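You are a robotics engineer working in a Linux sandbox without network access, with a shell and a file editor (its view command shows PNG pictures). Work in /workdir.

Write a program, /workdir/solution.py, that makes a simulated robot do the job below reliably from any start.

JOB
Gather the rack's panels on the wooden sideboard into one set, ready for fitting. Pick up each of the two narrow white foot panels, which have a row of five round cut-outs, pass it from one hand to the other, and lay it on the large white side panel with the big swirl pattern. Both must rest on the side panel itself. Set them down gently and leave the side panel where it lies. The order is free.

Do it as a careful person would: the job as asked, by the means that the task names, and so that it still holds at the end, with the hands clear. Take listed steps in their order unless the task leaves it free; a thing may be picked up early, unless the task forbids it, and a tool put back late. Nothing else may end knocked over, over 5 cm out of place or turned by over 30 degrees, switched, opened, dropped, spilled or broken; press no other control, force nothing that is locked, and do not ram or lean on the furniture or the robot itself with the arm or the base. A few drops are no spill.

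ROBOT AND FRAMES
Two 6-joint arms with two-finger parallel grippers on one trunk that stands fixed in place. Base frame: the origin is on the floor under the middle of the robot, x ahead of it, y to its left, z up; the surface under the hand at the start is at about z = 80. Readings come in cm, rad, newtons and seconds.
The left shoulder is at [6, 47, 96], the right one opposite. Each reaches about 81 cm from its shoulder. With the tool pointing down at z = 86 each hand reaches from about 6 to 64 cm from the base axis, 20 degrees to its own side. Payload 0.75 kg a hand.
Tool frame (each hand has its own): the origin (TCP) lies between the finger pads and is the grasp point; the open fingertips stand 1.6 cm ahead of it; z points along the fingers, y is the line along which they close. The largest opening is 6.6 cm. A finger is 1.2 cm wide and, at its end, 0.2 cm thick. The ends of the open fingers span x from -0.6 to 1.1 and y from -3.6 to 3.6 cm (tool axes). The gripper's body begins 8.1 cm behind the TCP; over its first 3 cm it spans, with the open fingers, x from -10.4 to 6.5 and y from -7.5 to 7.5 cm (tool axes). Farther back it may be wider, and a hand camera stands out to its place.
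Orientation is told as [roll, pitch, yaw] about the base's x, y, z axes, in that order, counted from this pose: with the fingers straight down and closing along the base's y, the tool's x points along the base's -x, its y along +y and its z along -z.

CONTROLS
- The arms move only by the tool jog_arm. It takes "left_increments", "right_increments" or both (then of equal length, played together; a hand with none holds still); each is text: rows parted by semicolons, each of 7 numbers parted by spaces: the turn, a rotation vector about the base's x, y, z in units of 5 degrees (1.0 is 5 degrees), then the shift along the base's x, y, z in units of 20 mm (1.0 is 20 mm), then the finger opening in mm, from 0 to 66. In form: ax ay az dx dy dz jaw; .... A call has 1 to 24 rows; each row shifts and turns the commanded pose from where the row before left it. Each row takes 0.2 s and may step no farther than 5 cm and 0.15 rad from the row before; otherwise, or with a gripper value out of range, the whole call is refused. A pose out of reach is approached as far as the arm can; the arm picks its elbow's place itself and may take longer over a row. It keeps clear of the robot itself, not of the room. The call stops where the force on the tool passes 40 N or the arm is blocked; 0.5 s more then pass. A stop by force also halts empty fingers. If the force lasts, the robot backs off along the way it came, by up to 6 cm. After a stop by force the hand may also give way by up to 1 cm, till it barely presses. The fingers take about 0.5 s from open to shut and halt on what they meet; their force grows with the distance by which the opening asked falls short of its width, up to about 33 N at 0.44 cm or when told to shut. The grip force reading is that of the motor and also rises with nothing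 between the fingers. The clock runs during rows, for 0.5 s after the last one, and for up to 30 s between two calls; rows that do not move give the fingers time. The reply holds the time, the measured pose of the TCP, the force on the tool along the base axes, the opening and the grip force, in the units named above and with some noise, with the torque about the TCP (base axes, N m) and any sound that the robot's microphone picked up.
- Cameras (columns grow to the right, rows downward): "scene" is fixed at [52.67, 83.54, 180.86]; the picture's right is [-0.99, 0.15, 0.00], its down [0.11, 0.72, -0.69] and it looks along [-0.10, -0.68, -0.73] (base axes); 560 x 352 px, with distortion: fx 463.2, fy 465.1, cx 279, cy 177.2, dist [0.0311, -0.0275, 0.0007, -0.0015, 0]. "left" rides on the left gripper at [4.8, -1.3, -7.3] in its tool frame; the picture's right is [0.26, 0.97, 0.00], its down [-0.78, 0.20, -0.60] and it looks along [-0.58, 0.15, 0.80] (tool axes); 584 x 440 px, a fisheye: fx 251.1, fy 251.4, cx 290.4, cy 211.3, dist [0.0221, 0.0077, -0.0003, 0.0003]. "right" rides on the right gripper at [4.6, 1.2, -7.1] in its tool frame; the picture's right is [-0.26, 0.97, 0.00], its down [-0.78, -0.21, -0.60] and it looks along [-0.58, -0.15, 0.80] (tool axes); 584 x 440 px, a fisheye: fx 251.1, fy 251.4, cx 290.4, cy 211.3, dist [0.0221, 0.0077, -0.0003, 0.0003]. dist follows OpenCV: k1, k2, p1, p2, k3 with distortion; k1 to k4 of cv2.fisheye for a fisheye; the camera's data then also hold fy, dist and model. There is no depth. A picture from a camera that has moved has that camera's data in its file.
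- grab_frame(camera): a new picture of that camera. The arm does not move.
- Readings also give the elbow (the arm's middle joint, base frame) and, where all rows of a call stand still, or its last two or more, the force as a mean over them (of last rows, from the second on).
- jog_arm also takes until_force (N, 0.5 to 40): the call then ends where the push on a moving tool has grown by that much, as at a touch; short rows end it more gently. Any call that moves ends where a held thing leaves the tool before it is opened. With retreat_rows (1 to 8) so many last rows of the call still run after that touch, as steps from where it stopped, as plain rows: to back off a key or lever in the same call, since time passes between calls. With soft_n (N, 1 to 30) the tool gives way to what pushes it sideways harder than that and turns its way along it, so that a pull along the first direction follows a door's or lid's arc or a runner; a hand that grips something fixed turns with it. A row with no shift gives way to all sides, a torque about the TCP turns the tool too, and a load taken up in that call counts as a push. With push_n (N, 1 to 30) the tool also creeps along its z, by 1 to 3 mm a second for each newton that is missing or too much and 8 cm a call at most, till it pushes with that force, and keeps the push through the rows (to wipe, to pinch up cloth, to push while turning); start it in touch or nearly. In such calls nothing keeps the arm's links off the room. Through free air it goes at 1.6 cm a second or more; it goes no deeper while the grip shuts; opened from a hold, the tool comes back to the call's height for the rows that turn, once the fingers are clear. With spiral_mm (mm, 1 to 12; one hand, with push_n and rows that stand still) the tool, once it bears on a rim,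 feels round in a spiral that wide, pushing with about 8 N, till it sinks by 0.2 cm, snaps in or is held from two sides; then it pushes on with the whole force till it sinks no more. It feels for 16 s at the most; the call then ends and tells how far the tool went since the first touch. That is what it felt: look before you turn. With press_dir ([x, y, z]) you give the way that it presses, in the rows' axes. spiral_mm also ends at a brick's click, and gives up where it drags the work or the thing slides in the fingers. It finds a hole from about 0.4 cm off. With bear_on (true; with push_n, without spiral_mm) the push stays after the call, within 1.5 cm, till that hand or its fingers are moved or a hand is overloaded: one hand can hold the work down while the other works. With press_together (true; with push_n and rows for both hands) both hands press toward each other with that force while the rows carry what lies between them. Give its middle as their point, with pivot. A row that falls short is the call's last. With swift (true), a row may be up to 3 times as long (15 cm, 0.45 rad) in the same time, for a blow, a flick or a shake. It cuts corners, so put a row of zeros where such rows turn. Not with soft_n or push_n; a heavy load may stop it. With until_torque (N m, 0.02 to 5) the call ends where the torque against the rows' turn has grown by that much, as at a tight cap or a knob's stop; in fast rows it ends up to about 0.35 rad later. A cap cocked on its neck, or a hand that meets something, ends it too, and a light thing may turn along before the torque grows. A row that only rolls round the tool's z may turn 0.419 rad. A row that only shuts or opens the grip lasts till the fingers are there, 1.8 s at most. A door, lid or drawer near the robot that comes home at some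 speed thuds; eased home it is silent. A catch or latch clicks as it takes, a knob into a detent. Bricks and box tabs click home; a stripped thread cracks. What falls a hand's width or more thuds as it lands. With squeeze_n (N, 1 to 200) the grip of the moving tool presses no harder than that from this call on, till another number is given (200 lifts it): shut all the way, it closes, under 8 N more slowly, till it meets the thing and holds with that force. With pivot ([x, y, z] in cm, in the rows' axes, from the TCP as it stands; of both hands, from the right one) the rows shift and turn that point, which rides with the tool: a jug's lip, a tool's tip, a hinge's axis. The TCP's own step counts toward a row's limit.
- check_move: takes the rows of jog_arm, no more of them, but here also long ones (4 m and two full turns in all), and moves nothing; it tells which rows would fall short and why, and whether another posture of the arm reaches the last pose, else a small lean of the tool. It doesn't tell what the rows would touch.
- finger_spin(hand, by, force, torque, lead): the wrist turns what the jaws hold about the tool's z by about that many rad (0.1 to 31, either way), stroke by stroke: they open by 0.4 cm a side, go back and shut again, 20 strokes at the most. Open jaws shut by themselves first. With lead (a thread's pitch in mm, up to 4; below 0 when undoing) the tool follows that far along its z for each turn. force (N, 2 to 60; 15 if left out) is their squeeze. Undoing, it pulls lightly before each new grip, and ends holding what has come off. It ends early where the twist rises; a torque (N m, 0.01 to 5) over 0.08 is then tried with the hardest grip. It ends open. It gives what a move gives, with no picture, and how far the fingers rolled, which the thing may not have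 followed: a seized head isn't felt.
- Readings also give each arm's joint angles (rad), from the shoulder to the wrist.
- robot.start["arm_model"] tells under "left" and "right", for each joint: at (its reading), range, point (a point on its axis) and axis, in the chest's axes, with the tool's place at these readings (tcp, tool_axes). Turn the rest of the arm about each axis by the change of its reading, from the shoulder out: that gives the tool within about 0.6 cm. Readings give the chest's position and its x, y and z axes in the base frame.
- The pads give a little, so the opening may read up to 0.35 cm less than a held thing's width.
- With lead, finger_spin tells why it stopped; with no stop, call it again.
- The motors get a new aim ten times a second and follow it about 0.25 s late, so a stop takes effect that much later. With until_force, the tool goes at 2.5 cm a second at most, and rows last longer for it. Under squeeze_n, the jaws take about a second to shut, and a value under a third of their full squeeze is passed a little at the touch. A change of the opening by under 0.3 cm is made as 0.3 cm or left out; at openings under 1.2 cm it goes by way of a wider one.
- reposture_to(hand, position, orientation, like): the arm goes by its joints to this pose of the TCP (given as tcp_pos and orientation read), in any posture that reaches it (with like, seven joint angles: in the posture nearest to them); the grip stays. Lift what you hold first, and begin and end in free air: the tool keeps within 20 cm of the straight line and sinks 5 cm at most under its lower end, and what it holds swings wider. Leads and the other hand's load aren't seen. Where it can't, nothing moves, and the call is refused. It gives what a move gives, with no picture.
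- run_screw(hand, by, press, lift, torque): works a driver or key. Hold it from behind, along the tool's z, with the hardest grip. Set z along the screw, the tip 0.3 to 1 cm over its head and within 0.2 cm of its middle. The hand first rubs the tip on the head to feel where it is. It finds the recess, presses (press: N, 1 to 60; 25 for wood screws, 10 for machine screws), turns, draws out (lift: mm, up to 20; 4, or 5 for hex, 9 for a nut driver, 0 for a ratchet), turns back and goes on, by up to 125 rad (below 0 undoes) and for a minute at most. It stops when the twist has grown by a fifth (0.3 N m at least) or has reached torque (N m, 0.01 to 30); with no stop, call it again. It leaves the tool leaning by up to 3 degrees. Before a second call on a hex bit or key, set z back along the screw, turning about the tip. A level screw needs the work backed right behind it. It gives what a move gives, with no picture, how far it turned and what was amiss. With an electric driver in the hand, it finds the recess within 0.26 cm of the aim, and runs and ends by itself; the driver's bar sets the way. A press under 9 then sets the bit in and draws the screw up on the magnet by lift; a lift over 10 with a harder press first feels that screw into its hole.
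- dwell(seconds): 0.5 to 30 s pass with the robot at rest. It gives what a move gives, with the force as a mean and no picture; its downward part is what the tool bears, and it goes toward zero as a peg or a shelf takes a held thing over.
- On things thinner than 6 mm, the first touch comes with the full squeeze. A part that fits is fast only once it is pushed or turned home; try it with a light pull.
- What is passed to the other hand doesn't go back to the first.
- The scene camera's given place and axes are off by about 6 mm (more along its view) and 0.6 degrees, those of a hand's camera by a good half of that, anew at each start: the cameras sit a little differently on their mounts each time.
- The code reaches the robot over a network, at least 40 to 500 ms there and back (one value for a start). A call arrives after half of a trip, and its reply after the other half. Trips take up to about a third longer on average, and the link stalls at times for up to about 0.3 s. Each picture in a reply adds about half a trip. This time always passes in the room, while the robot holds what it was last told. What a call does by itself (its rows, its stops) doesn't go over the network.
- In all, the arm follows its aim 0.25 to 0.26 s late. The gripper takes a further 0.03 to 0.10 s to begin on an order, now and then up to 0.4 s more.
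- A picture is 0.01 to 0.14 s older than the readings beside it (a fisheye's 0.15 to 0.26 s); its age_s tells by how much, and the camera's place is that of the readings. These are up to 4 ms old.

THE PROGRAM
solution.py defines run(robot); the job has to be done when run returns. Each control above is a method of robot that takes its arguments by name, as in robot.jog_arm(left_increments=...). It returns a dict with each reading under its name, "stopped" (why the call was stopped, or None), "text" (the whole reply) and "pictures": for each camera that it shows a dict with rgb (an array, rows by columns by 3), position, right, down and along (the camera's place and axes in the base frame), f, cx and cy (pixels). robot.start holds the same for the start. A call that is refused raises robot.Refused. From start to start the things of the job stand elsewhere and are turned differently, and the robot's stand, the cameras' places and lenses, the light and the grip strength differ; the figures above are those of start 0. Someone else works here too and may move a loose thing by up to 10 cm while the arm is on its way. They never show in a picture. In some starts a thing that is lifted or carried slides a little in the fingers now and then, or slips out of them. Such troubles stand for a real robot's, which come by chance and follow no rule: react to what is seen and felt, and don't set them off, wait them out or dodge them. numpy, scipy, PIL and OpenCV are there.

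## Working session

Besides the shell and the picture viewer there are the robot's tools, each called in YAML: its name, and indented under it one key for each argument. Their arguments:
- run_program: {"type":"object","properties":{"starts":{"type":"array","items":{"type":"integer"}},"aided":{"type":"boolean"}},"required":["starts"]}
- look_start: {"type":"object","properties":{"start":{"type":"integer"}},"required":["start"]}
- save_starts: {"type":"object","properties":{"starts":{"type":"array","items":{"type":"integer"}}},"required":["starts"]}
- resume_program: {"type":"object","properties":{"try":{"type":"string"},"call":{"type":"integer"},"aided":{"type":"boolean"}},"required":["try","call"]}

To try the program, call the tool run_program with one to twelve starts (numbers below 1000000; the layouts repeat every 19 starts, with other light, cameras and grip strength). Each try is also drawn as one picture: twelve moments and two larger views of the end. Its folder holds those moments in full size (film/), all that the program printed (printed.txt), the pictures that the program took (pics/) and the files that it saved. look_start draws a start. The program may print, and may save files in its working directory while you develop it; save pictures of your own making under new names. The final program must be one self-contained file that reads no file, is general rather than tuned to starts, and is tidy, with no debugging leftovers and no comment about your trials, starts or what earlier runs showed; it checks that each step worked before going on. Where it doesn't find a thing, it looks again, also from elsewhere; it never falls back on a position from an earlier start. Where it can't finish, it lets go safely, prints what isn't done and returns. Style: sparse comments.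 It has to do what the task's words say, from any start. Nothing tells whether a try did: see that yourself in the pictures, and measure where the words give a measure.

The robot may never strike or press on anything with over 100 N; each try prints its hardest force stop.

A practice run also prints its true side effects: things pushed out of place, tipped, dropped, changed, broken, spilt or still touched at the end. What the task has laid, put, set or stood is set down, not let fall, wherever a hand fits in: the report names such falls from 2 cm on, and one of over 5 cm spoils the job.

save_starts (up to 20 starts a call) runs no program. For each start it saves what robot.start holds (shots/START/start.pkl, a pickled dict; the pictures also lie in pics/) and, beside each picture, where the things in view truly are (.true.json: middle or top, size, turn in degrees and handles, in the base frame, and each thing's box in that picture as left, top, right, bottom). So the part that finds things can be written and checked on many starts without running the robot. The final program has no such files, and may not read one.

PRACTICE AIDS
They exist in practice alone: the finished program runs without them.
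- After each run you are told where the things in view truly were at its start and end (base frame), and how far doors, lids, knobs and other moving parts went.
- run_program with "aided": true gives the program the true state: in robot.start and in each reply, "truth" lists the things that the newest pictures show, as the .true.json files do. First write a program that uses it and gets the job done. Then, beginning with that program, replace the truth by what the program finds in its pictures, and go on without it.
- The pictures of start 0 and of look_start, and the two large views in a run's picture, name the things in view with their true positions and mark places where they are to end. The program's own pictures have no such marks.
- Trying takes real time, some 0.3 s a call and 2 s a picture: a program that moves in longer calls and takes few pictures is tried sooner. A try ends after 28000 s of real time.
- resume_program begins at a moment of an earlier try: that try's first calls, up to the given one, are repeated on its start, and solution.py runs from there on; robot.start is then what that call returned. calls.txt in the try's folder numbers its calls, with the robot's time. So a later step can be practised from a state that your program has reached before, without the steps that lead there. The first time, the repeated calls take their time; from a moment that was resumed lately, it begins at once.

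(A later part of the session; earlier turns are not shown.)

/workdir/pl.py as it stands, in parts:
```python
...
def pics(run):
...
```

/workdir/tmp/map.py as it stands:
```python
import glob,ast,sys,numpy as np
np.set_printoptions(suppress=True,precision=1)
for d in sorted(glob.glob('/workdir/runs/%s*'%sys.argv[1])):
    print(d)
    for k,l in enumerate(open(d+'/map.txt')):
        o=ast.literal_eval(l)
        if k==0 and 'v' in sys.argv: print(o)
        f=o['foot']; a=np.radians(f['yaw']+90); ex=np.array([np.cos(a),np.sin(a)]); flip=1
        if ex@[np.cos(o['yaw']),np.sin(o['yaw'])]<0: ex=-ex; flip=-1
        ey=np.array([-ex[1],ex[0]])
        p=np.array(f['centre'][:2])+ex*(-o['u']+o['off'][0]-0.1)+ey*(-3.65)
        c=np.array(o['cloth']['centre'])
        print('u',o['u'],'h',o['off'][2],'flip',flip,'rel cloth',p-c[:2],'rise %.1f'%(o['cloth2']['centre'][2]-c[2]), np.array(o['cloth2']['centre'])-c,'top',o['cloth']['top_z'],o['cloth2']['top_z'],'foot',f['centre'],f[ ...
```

```bash
cd /workdir && python3 tmp/map.py 022; python3 - <<'E'
import cv2,numpy as np,sys
sys.path.insert(0,'/workdir')
from pl import pics
L=pics('015_start212'); L2=pics('010_start3')
import re
ims=[cv2.resize(L(c)['rgb'][0:260,150:450],None,fx=2.2,fy=2.2,interpolation=cv2.INTER_CUBIC) for c in (70,72,74,76,79,82)]
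cv2.imwrite('tmp/a.png',np.vstack([np.hstack(ims[:3]),np.hstack(ims[3:])])[:,:,::-1])
E
```

```text
/workdir/runs/022_start212
u 12.3 h 0.24 flip 1 rel cloth [-18.    4.4] rise 0.0 [0. 0. 0.] top 80.2 80.2 foot [47.2, -33.3, 81.6] -124.0 1
u 3 h 0.16 flip 1 rel cloth [-10.7  -1. ] rise 0.0 [0. 0. 0.] top 80.2 80.2 foot [46.9, -33.6, 81.5] -126.0 1
u 9 h 0.45 flip 1 rel cloth [-15.1   2.7] rise 0.0 [0. 0. 0.] top 80.2 80.2 foot [47.3, -33.6, 81.5] -127.0 0
u 7 h 0.16 flip 1 rel cloth [-13.4   1.4] rise 0.0 [0. 0. 0.] top 80.2 80.2 foot [47.4, -33.7, 81.5] -127.0 0
u 10.5 h 0.21 flip 1 rel cloth [-15.8   3.5] rise 0.0 [0. 0. 0.] top 80.2 80.2 foot [47.7, -33.7, 81.6] -127.0 1
u 9 h 0.21 flip 1 rel cloth [-14.7   2.6] rise 0.0 [0. 0. 0.] top 80.2 80.2 foot [47.7, -33.9, 81.5] -128.0 0
/workdir/runs/022_start3
u 12.3 h 0.19 flip 1 rel cloth [-18.1   4.3] rise 0.0 [0. 0. 0.] top 80.2 80.2 foot [47.2, -33.2, 81.6] -123.0 1
u 3 h 0.18 flip 1 rel cloth [-10.1  -0.8] rise 0.0 [0. 0. 0.] top 80.2 80.2 foot [47.3, -33.3, 81.6] -124.0 0
u 9 h 0.21 flip 1 rel cloth [-15.1   2.3] rise 0.0 [0. 0. 0.] top 80.2 80.2 foot [47.3, -33.5, 81.6] -124.0 1
u 7 h 0.16 flip 1 rel cloth [-13.3   1.3] rise 0.0 [0. 0. 0.] top 80.2 80.2 foot [47.5, -33.5, 81.5] -125.0 1
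u 10.5 h 0.17 flip 1 rel cloth [-16.1   3.5] rise 0.0 [ 0.  -0.1  0. ] top 80.2 80.2 foot [47.6, -33.3, 81.6] -125.0 1
u 9 h 0.2 flip 1 rel cloth [-14.7   2.3] rise 0.0 [0. 0. 0.] top 80.2 80.2 foot [47.7, -33.4, 81.5] -124.0 1
```

View /workdir/tmp/a.png

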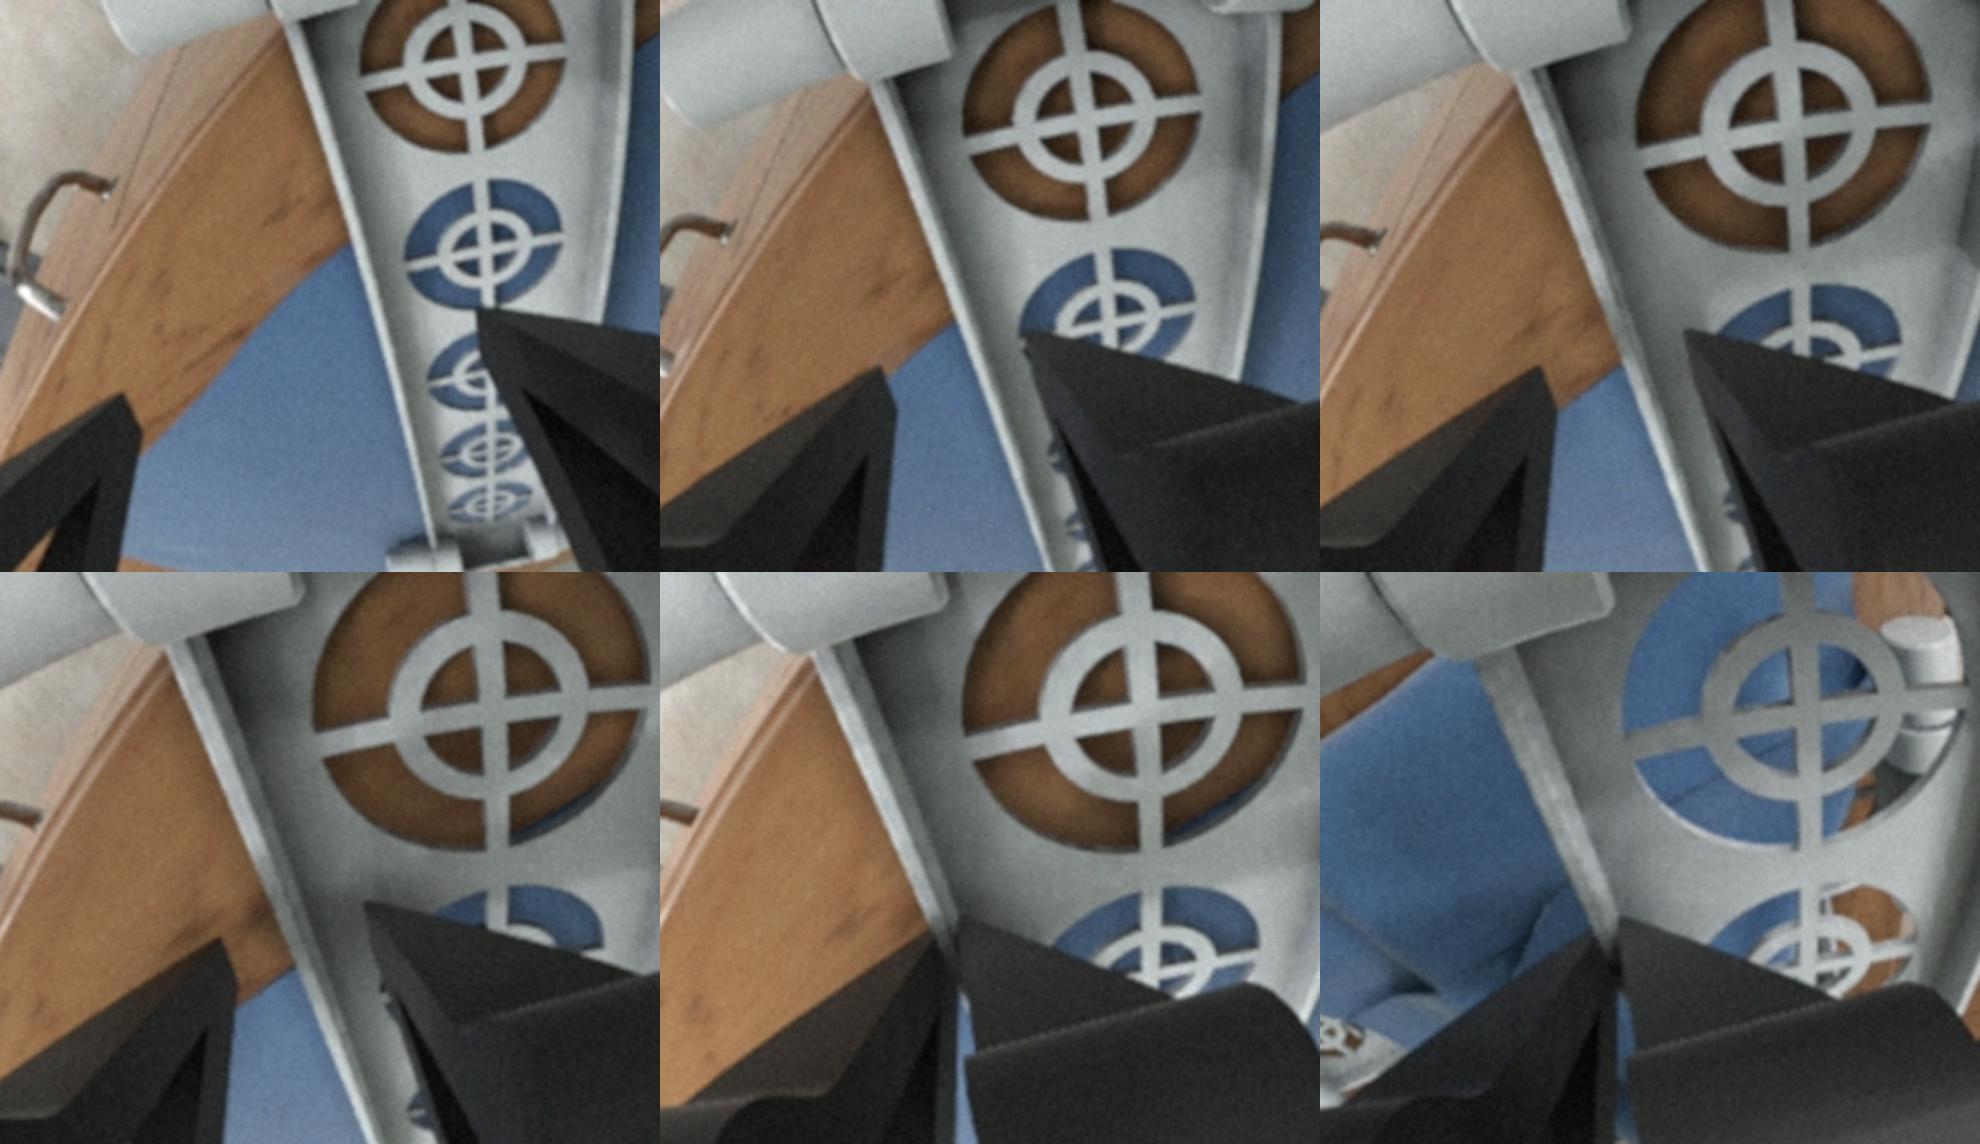

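```bash
cd /workdir && ls && cat build.sh && wc -l src/*.py && cat src/a_geom.py src/d_arm.py
```

```text
__pycache__
brief.sh
build.sh
dev.py
exp.py
fitdev.py
grips.py
inject.py
keys.py
last.py
mont.py
mot.py
moved.py
pics
pl.py
runs
shots
solution.py
src
start0
summ.py
tmp
vis.py
#!/bin/bash
cd /workdir
cat src/a_geom.py src/b_vision.py src/c_fingers.py src/d_arm.py src/e_job.py > vis.py
if [ "$1" = final ]; then cp vis.py solution.py; else cat vis.py src/z_debug.py > solution.py; fi
python3 -c "import solution"
  103 src/a_geom.py
  304 src/b_vision.py
   44 src/c_fingers.py
  140 src/d_arm.py
  266 src/e_job.py
   33 src/x_map.py
   64 src/y_inject.py
   99 src/z_debug.py
 1053 total
"""Pass both foot panels from hand to hand and lay them across the rims of the side panel.

Lengths are in cm. Poses are 4 x 4 matrices. A panel's frame lies in the middle of its floor,
z up; x runs along a foot panel, and from rim to rim on the side panel.
"""
import cv2
import numpy as np
from numpy.linalg import inv, norm
from scipy.ndimage import map_coordinates
from scipy.spatial.transform import Rotation

TABLE_Z = 80.0
FLOOR = 0.25                    # a panel's floor above what it lies on
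FOOT_RIM, FOOT_RIM_TOP = 3.65, 1.0
SIDE_RIM, SIDE_RIM_TOP = 11.55, 1.95
PITCH = 6.0                     # between a foot panel's cut-outs
TIP = 1.6                       # fingertips ahead of the TCP
DOWN = np.diag([-1.0, 1.0, -1.0])
PINCH = np.array([0.5, 0, TIP])  # lowest corner of the fingertips when the tool leans
WRIST, REACH = np.array([0, 0, -20.0]), 59.5     # in the tool frame; from the shoulder
JOINTS = [0, 1, 3, 4, 5, 6]
PLAY = np.array([3.3, 16, 8, 3.2, 5.5, 3.2]) / 1000     # rad by which friction holds each joint back
GRIP_AT, LEAN = 9.0, np.radians(20)
WIDE, NARROW, AJAR = 66, 26, 14  # finger openings, mm
CARRY_Z, HOVER_Z = 90.5, 88.5
PEG = 6.5                       # half of a foot panel's width over its pegs
SLOT, LAID_Z = 7.6, SIDE_RIM_TOP + FLOOR
WALL, LAMP_Y, LAMP_Z = 22.0, 58.0, 106.0    # behind and right of the side panel; wrist height under the lamp


def pose(position=(0, 0, 0), axes=np.eye(3)):
    T = np.eye(4)
    T[:3, :3], T[:3, 3] = axes, position
    return T


def turn(vector):
    return Rotation.from_rotvec(vector).as_matrix()


def turn_of(axes):
    return Rotation.from_matrix(axes).as_rotvec()


def flat(x, y, z, yaw=0.0):
    return pose((x, y, z), turn([0, 0, yaw]))


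def shifted(T, by):
    return pose(T[:3, 3] + by, T[:3, :3])


def apply(T, points):
    return np.asarray(points, float) @ T[:3, :3].T + T[:3, 3]


def yaw_of(T):
    return np.arctan2(T[1, 0], T[0, 0])


def tilt_of(T):
    return np.arccos(np.clip(T[2, 2], -1, 1))


def gap(A, B):
    return norm(A[:2, 3] - B[:2, 3])


def facing(T, direction):
    """The same panel pose, turned end for end if need be to point along the direction."""
    return T if T[:3, 0] @ direction >= 0 else T @ flat(0, 0, 0, np.pi)


def in_line(A, B, within):
    return abs(apply(inv(A), B[:3, 3])[1]) < within and abs(B[:3, 0] @ A[:3, 1]) < 0.15


def levelled(T, z):
    return flat(T[0, 3], T[1, 3], z, yaw_of(T))


def farthest(foot):
    """The largest x that a foot panel takes up, with its pegs."""
    return foot[0, 3] + 17 * abs(foot[0, 0]) + PEG * abs(foot[0, 1])


def twist(A, B):
    return np.r_[B[:3, 3] - A[:3, 3], turn_of(B[:3, :3] @ A[:3, :3].T)]


def twisted(T, by):
    return pose(T[:3, 3] + by[:3], turn(by[3:]) @ T[:3, :3])


def in_steps(poses, size):
    """A path through the poses in steps of at most size cm and size / 30 rad."""
    path = poses[:1]
    for a, b in zip(poses, poses[1:]):
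        whole = twist(a, b)
        count = int(max(norm(whole[:3]), 30 * norm(whole[3:])) / size) + 1
        path += [twisted(a, whole * (k + 1) / count) for k in range(count)]
    return path

class Trouble(Exception):
    """A step did not work out."""


class Arm:
    """One arm. Its readings are some degrees off, so it works by what its own camera sees."""

    def __init__(self, robot, hand, arms):
        self.robot, self.hand, self.arms = robot, hand, arms
        self.side = 1 if hand == "left" else -1
        start = robot.start
        model = {key: np.array(start["arm_model"][hand][key])[JOINTS] for key in ("at", "axis", "point")}
        self.zero, self.axes, self.points = model["at"], model["axis"], model["point"] + start["chest position"]
        self.shoulder = self.points[1]
        self.read(start)
        self.aim, self.jaw = self.tool, WIDE
        self.sag = np.zeros(6)      # from the tool to its command, apart from friction
        self.way = np.zeros(6)      # -1 to 1: where each joint's command stands in its play
        self.mount = inv(self.tool) @ camera_pose(start["pictures"][hand])
        self.error, self.trust = camera_error(start["pictures"][hand], self.tool, self.width)
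        self.held = None            # pose of the held panel in the tool frame
        self.lamp_y = -np.inf

    def read(self, reply):
        axes = Rotation.from_euler("xyz", reply[self.hand + "_orientation"]).as_matrix() @ DOWN
        self.tool = pose(reply[self.hand + "_tcp_pos"], axes)
        self.joints = np.array(reply[self.hand + "_joint angles"])[JOINTS]
        self.width = reply[self.hand + "_width"]

    @property
    def holding(self):
        return self.held is not None and 0.08 < self.width < 0.6

    def look(self):
        picture = self.robot.grab_frame(camera=self.hand)["pictures"][self.hand]
        self.tool = camera_pose(picture) @ inv(self.mount)
        if self.trust < 0.85 and self.width > 6:
            self.error, self.trust = max((self.error, self.trust), camera_error(picture, self.tool, self.width),
                                         key=lambda found: found[1])
        return View(picture, self.tool[:3, :3] @ self.error)

    def jacobian(self):
        T, columns = np.eye(4), []
        for axis, point, angle in zip(self.axes, self.points, self.joints - self.zero):
            about = T[:3, :3] @ axis
            columns.append(np.r_[np.cross(about, self.tool[:3, 3] - apply(T, point)), about])
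            T = T @ pose(point, turn(angle * axis)) @ pose(-point)
        return np.array(columns).T

    def stretch(self, tool):
        return norm(apply(tool, WRIST) - self.shoulder)

    def allowed(self, tool):
        """The pose, kept under the lamp and drawn in to where the arm reaches."""
        wrist = apply(tool, WRIST)
        drop = min(0, LAMP_Z + max(0, wrist[1] - self.lamp_y) - wrist[2])
        out = wrist + [0, 0, drop] - self.shoulder
        share = min(1, np.sqrt(max(0, REACH ** 2 - out[2] ** 2)) / norm(out[:2]))
        return shifted(tool, [*(share - 1) * out[:2], drop])

    def play(self, path):
        rows = [np.r_[np.degrees(step[3:]) / 5, step[:3] / 2, self.jaw] for step in map(twist, path, path[1:])]
        text = ";".join(" ".join("%.5f" % n for n in row) for row in rows)
        try:
            reply = self.robot.jog_arm(**{self.hand + "_increments": text})
        except self.robot.Refused as refusal:
            raise Trouble("the %s arm refused to move: %s" % (self.hand, refusal)) from None
        for arm in self.arms:
            arm.read(reply)
        self.aim = path[-1]
        if reply["stopped"] or "out of reach" in reply["text"]:
            self.aim, self.way = twisted(self.tool, self.sag), np.zeros(6)
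            raise Trouble("the %s arm stopped: %s" % (self.hand, reply["stopped"] or "out of reach"))

    def follow(self, poses, jaw=None, speed=3.5, rest=1, touching=False):
        """Lead the tool through the poses, by at most speed cm a row."""
        self.jaw = self.jaw if jaw is None else jaw
        path = in_steps([self.aim] + [twisted(T, self.sag) for T in poses], speed)
        path = in_steps([self.aim] + [self.allowed(T) for T in path[1:]], speed + 0.5)
        path += [path[-1]] * rest
        for first in range(0, len(path) - 1, 24):
            self.play(path[first:first + 25])
        jacobian = self.jacobian()
        for step in map(twist, path, path[1:]):
            self.way = np.clip(self.way + np.linalg.solve(jacobian, step) / PLAY, -1, 1)
        if not touching:
            self.sag = twist(self.tool, self.aim) - jacobian @ (PLAY * self.way)

    def nudge(self, target, **how):
        """A short, exact move: each joint is led past its goal by its play."""
        jacobian = self.jacobian()
        way = np.clip(self.way + np.linalg.solve(jacobian, twist(self.tool, target)) / 0.0015, -1, 1)
        self.follow([twisted(target, jacobian @ (PLAY * way))], **how)

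    def set_jaw(self, jaw):
        """Open or shut the fingers, once the hand has stopped pressing on what it touches."""
        way = self.way / 2
        self.follow([twisted(self.tool, self.jacobian() @ (PLAY * way))], touching=True)
        self.way = way
        self.follow([], jaw=jaw, rest=4, touching=True)

    def draw_back(self):
        self.nudge(self.tool @ pose((0, 0, -1.3)), speed=0.6)
        self.follow([self.tool @ pose((0, 0, -by)) for by in (1.2, 3, 8)], jaw=NARROW)

    def let_go(self):
        self.set_jaw(max(self.jaw, AJAR))
        self.held = None
        self.draw_back()

    def put_down(self):
        """Lower the held panel where it is until it meets something, and let go."""
        for _ in range(12):
            height = self.tool[2, 3]
            self.nudge(shifted(self.tool, [0, 0, -1.2]), speed=0.5, touching=True)
            if height - self.tool[2, 3] < 0.4:
                break
        self.let_go()

    def face(self, point, distance=27.0):
        """Go where the camera sees the point, as steeply as the arm's reach allows."""
        heading = turn([0, 0, np.arctan2(*(point - self.shoulder)[1::-1])])
        for lean in np.radians(np.arange(15, 52, 3)):
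            axes = heading @ turn([0, -lean, 0])
            camera = point + distance * axes @ turn([0, -0.26, 0])[:, 2]
            tool = pose(camera - axes @ DOWN @ self.mount[:3, 3], axes @ DOWN)
            if self.stretch(tool) < REACH - 3:
                break
        self.follow([tool], jaw=WIDE)

    def grip(self, panel, height):
        """The tool pose on the way to the panel's rim, with the fingertips this high above its floor."""
        place = (-GRIP_AT - height * np.tan(LEAN), self.side * FOOT_RIM, height)
        return panel @ pose(place, turn([0, -LEAN, 0]) @ DOWN) @ pose(-PINCH)

    def off_grip(self, panel):
        """Where the fingertips are from that way: along and across the rim, and above the floor."""
        x, y, height = apply(inv(panel) @ self.tool, PINCH)
        return np.array([x + GRIP_AT + height * np.tan(LEAN), y - self.side * FOOT_RIM, height])
```

```bash
cd /workdir && cat src/e_job.py
```

```text
# ---------------------------------------------------------------- the job

def rests_well(laid):
    """Whether a foot panel, given in the side panel's frame, lies flat across both rims."""
    corners = apply(laid, [(x, y, 0) for x in (-SIDE_RIM, SIDE_RIM) for y in (-FOOT_RIM, FOOT_RIM)])
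    return (abs(laid[0, 3]) < 2.2 and abs(laid[1, 0]) < 0.15 and np.all(abs(corners[:, 1]) < 14)
            and np.all(abs(corners[:, 2] - LAID_Z) < 1.4))


def pegs(laid):
    """Where a foot panel's four pegs end, along the side panel."""
    return apply(laid, [(x, y, 0) for x in (-16, 16) for y in (-PEG, PEG)])[:, 1]


class Job:
    def __init__(self, robot):
        self.robot = robot
        self.arms = []
        self.arms += [Arm(robot, hand, self.arms) for hand in ("left", "right")]
        self.side = flat(50, 0, TABLE_Z + FLOOR)
        self.wall_x = None
        self.passed = set()         # hands that have been passed their foot panel
        self.laid = {}              # by the hand that laid it: a foot panel in the side panel's frame
        self.loose = None           # last known pose of the foot panel in work
        self.aside = 0.0            # a repeated step is done and seen from another place

    # ------------------------------------------------------------ finding

    def find_side(self, scene):
        fit = scene.best(SIDE, self.side, (22, 45), heights=(0,))
        for y in (14, 0, 28):
            for arm in self.arms:
                if fit is None:
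                    arm.face(self.side[:3, 3] + [0, y * arm.side, 0])
                    fit = arm.look().best(SIDE, self.side, (22, 45))
                    self.park(arm)
        if fit is None:
            raise Trouble("the side panel is not to be seen")
        self.side = facing(levelled(fit.T, TABLE_Z + FLOOR), [1, 0, 0])
        self.wall_x = self.side[0, 3] + WALL
        self.arms[1].lamp_y = self.side[1, 3] - LAMP_Y

    def is_loose(self, foot):
        return not any(in_line(self.side @ laid, foot, 5) for laid in self.laid.values())

    def guess_foot(self, arm, scene):
        """Where the scene camera sees a foot panel on this arm's side, else the middle of that side."""
        area = flat(*self.side[:3, 3] + [0, 33 * arm.side, 0])
        fit = scene.best(FOOT, area, (20, 28), heights=(0,), accept=self.is_loose)
        return area if fit is None else fit.T

    def find_foot(self, arm):
        centre = np.r_[self.loose[:2, 3], TABLE_Z + FLOOR]
        for x, y in ((0, 0), (-6, -12), (-6, 12), (4, 0), (0, -24), (0, 24)):
            point = centre + [x, y * arm.side, 0]
            arm.face(point)
            fit = arm.look().best(FOOT, flat(*point), (20, 24), heights=(-1.5, 1.5, 4), accept=self.is_loose)
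            if fit is not None:
                return fit.T
        raise Trouble("the foot panel is not to be seen")

    def watch(self, arm, side, foot):
        """The poses of the side panel and of a foot panel above it, from one picture."""
        view = arm.look()
        foot = view.track(FOOT, foot, accept=self.is_loose)
        if foot is None:
            raise Trouble("the foot panel does not show above the side panel")
        view.hide(foot)
        for laid in self.laid.values():
            other = view.track(FOOT, side @ laid)
            view.hide(side @ laid if other is None else other)
        seen = view.track(SIDE, side)
        if seen is None:
            raise Trouble("the side panel does not show")
        if view.judge(SIDE, side).score < 0.9 * view.judge(SIDE, seen).score:
            side = seen
        if gap(side, self.side) > 5:
            self.side = levelled(side, TABLE_Z + FLOOR)
            raise Trouble("the side panel has been moved")
        return side, facing(foot, side[:3, 0])

    # ------------------------------------------------------------ taking

    def take(self, arm, foot, giver=None):
        """Bring the fingers down astride the rim, looking again at each height, and pinch it."""
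        heights, stage = (7.0, 3.8, 1.5, 0.0, -0.4, -0.8), 0
        for _ in range(16):
            if stage == 0:
                if arm.stretch(arm.grip(foot, 0)) > REACH:
                    raise Trouble("the foot panel is out of reach")
                arm.follow([arm.grip(foot, heights[0])], jaw=WIDE)
            seen = arm.look().track(FOOT, foot, stage > 0, self.is_loose)
            if seen is None or (giver and not giver.holding):
                raise Trouble("the foot panel is no longer there")
            moved = gap(seen, foot) > (4 if stage == 0 else 2)
            self.loose = foot = seen
            along, across, height = arm.off_grip(foot)
            if moved or (stage > 1 and abs(across) > 1.0):
                if stage > 0:
                    arm.draw_back()
                stage = 0
                continue
            if stage >= 3 and height < 0.42:
                arm.set_jaw(0)
                arm.held = inv(arm.tool) @ foot
                return self.check_grip(arm)
            if stage not in (1, 2) or (abs(along) < 1.0 and abs(across) < 0.6):
                stage += 1
            if stage == len(heights):
                break
            arm.nudge(arm.grip(foot, heights[stage]), jaw=NARROW, speed=2.0 if stage < 2 else 0.7, touching=stage > 2)
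        raise Trouble("the fingers did not get down to the rim")

    def check_grip(self, arm):
        """Make sure that the panel is in the fingers, and see how it sits there."""
        if not arm.holding:
            raise Trouble("the %s hand is empty" % arm.hand)
        seen = arm.look().track(FOOT, arm.tool @ arm.held, True, self.is_loose)
        if seen is not None and norm(arm.off_grip(seen)) < 4:
            arm.held = inv(arm.tool) @ seen
        self.loose = arm.tool @ arm.held

    def pick(self, arm):
        foot = self.find_foot(arm)
        outward = foot[:3, 3] - arm.shoulder
        self.take(arm, facing(foot, outward + [norm(outward), 0, 0]))

    def carry(self, arm, goal):
        """Lift the panel and swing it to the goal, with its ends short of the wall."""
        start, above = arm.tool @ arm.held, levelled(goal, CARRY_Z)
        start = shifted(start, [0, 0, max(0.0, CARRY_Z - start[2, 3])])
        halfway = flat(*(start[:3, 3] + above[:3, 3]) / 2, (yaw_of(start) + yaw_of(goal)) / 2)
        limit = max(self.wall_x - 3, farthest(start), farthest(goal))
        path = [shifted(T, [min(0, limit - farthest(T)), 0, 0]) for T in in_steps([start, halfway, above], 2.5)]
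        arm.follow([T @ inv(arm.held) for T in path + [goal]], speed=3.0)
        self.check_grip(arm)
        if norm(self.loose[:3, 3] - goal[:3, 3]) > 2 or tilt_of(self.loose) > 0.07:
            arm.nudge(goal @ inv(arm.held), speed=1.5)
            self.check_grip(arm)

    def park(self, arm):
        arm.face(self.side[:3, 3] + [0, 33 * arm.side, 0])

    def hand_over(self, giver, taker):
        self.carry(giver, flat(min(self.side[0, 3] - 4, 44), self.aside, CARRY_Z, -giver.side * np.pi / 2))
        self.take(taker, self.loose @ flat(0, 0, 0, np.pi), giver)
        self.passed.add(taker)
        giver.let_go()
        self.park(giver)
        self.check_grip(taker)

    # ------------------------------------------------------------ laying

    def free_place(self, arm):
        """This arm's half of the side panel, clear of the pegs of a foot panel in the other half."""
        y = max([SLOT] + [np.max(arm.side * pegs(laid)) + PEG + 1.6 for laid in self.laid.values()])
        return flat(0, arm.side * min(y, 9.6), LAID_Z)

    def lay(self, arm, watcher):
        """Set the panel down across the rims while the free hand's camera watches."""
        place = self.free_place(arm)
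        self.carry(arm, levelled(self.side @ place, HOVER_Z))
        watcher.face(apply(self.side, place[:3, 3] + [0, self.aside, 0]), 30.0)
        heights, stage, stalled = (4.0, 1.5, -0.5, -0.8, -1.1), 0, False
        side, foot = self.side, self.loose
        for _ in range(12):
            side, foot = self.watch(watcher, side, foot)
            if not arm.holding:
                raise Trouble("the %s hand is empty" % arm.hand)
            off = inv(side @ place) @ foot
            ends = apply(off, [[-SIDE_RIM, 0, 0], [SIDE_RIM, 0, 0]])
            if stage >= 2 and ends[:, 2].max() < (1.2 if stalled else 0.5):
                arm.let_go()
                self.laid[arm] = inv(side) @ foot
                return self.park(watcher)
            lined_up = off[2, 3] < heights[stage] + 1.5 and abs(ends[:, 1]).max() < 0.7 and abs(off[0, 3]) < 0.9
            if stage >= 2 or lined_up:
                stage += 1
            if stage == len(heights):
                break
            goal = arm.tool @ arm.held @ inv(off) @ flat(0, 0, heights[stage]) @ inv(arm.held)
            arm.nudge(goal, speed=0.9 if stage < 2 else 0.35, touching=stage >= 2)
            stalled = arm.tool[2, 3] > goal[2, 3] + 0.4
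            foot = side @ place @ flat(0, 0, max(0, heights[stage]))
        raise Trouble("the foot panel did not come down on the rims")

    def inspect(self, arm):
        """Look from above whether the panel that this arm laid rests on the side panel alone."""
        arm.face(apply(self.side, self.laid[arm][:3, 3] + [0, self.aside, 0]), 30.0)
        self.loose = self.side @ self.laid.pop(arm)
        side, foot = self.watch(arm, self.side, self.loose)
        laid = inv(side) @ foot
        apart = all(np.min(arm.side * pegs(laid)) > np.max(arm.side * pegs(other)) for other in self.laid.values())
        if not (apart and rests_well(laid)):
            raise Trouble("the foot panel does not rest well on the rims")
        self.laid[arm] = laid
        self.park(arm)

    # ------------------------------------------------------------ the whole

    def back_off(self, giver, taker):
        """After trouble: leave the panel in one hand at most, and take empty hands out of the way."""
        for arm in (giver, taker):
            if arm.held is not None:
                self.loose = arm.tool @ arm.held
        if taker.holding:
            self.passed.add(taker)
        keeper = taker if taker in self.passed else giver
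        for arm in self.arms:
            if not (arm is keeper and arm.holding):
                if arm.jaw < WIDE:
                    arm.let_go()
                self.park(arm)

    def transfer(self, giver, taker):
        """Do what is left of picking, passing, laying and checking one foot panel."""
        for attempt in range(8):
            self.aside = (0, 3, -3)[attempt % 3] * taker.side
            try:
                if attempt:
                    self.back_off(giver, taker)
                if taker not in self.passed:
                    if not giver.holding:
                        self.pick(giver)
                    self.hand_over(giver, taker)
                if taker not in self.laid:
                    if not taker.holding:
                        self.pick(taker)
                    self.lay(taker, giver)
                return self.inspect(taker)
            except Trouble as trouble:
                print("Trying again:", trouble)
        raise Trouble("too many tries")

    def do(self):
        scene = View(self.robot.start["pictures"]["scene"])
        self.find_side(scene)
        left, right = self.arms
        self.park(right)
        for giver, taker in ((left, right), (right, left)):
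            self.loose = self.guess_foot(giver, scene)
            self.transfer(giver, taker)
        self.transfer(left, right)

    def give_up(self):
        """Set down what is held and take both hands away."""
        for arm in sorted(self.arms, key=lambda arm: arm.holding):
            try:
                if arm.holding:
                    arm.put_down()
                elif arm.jaw < WIDE:
                    arm.let_go()
                self.park(arm)
            except Trouble as trouble:
                print("Could not clear a hand:", trouble)


def run(robot):
    job = Job(robot)
    try:
        job.do()
        print("Both foot panels lie on the side panel.")
    except Trouble as trouble:
        job.give_up()
        print("Not done (%s): %d of the 2 foot panels still to be laid." % (trouble, 2 - len(job.laid)))
```

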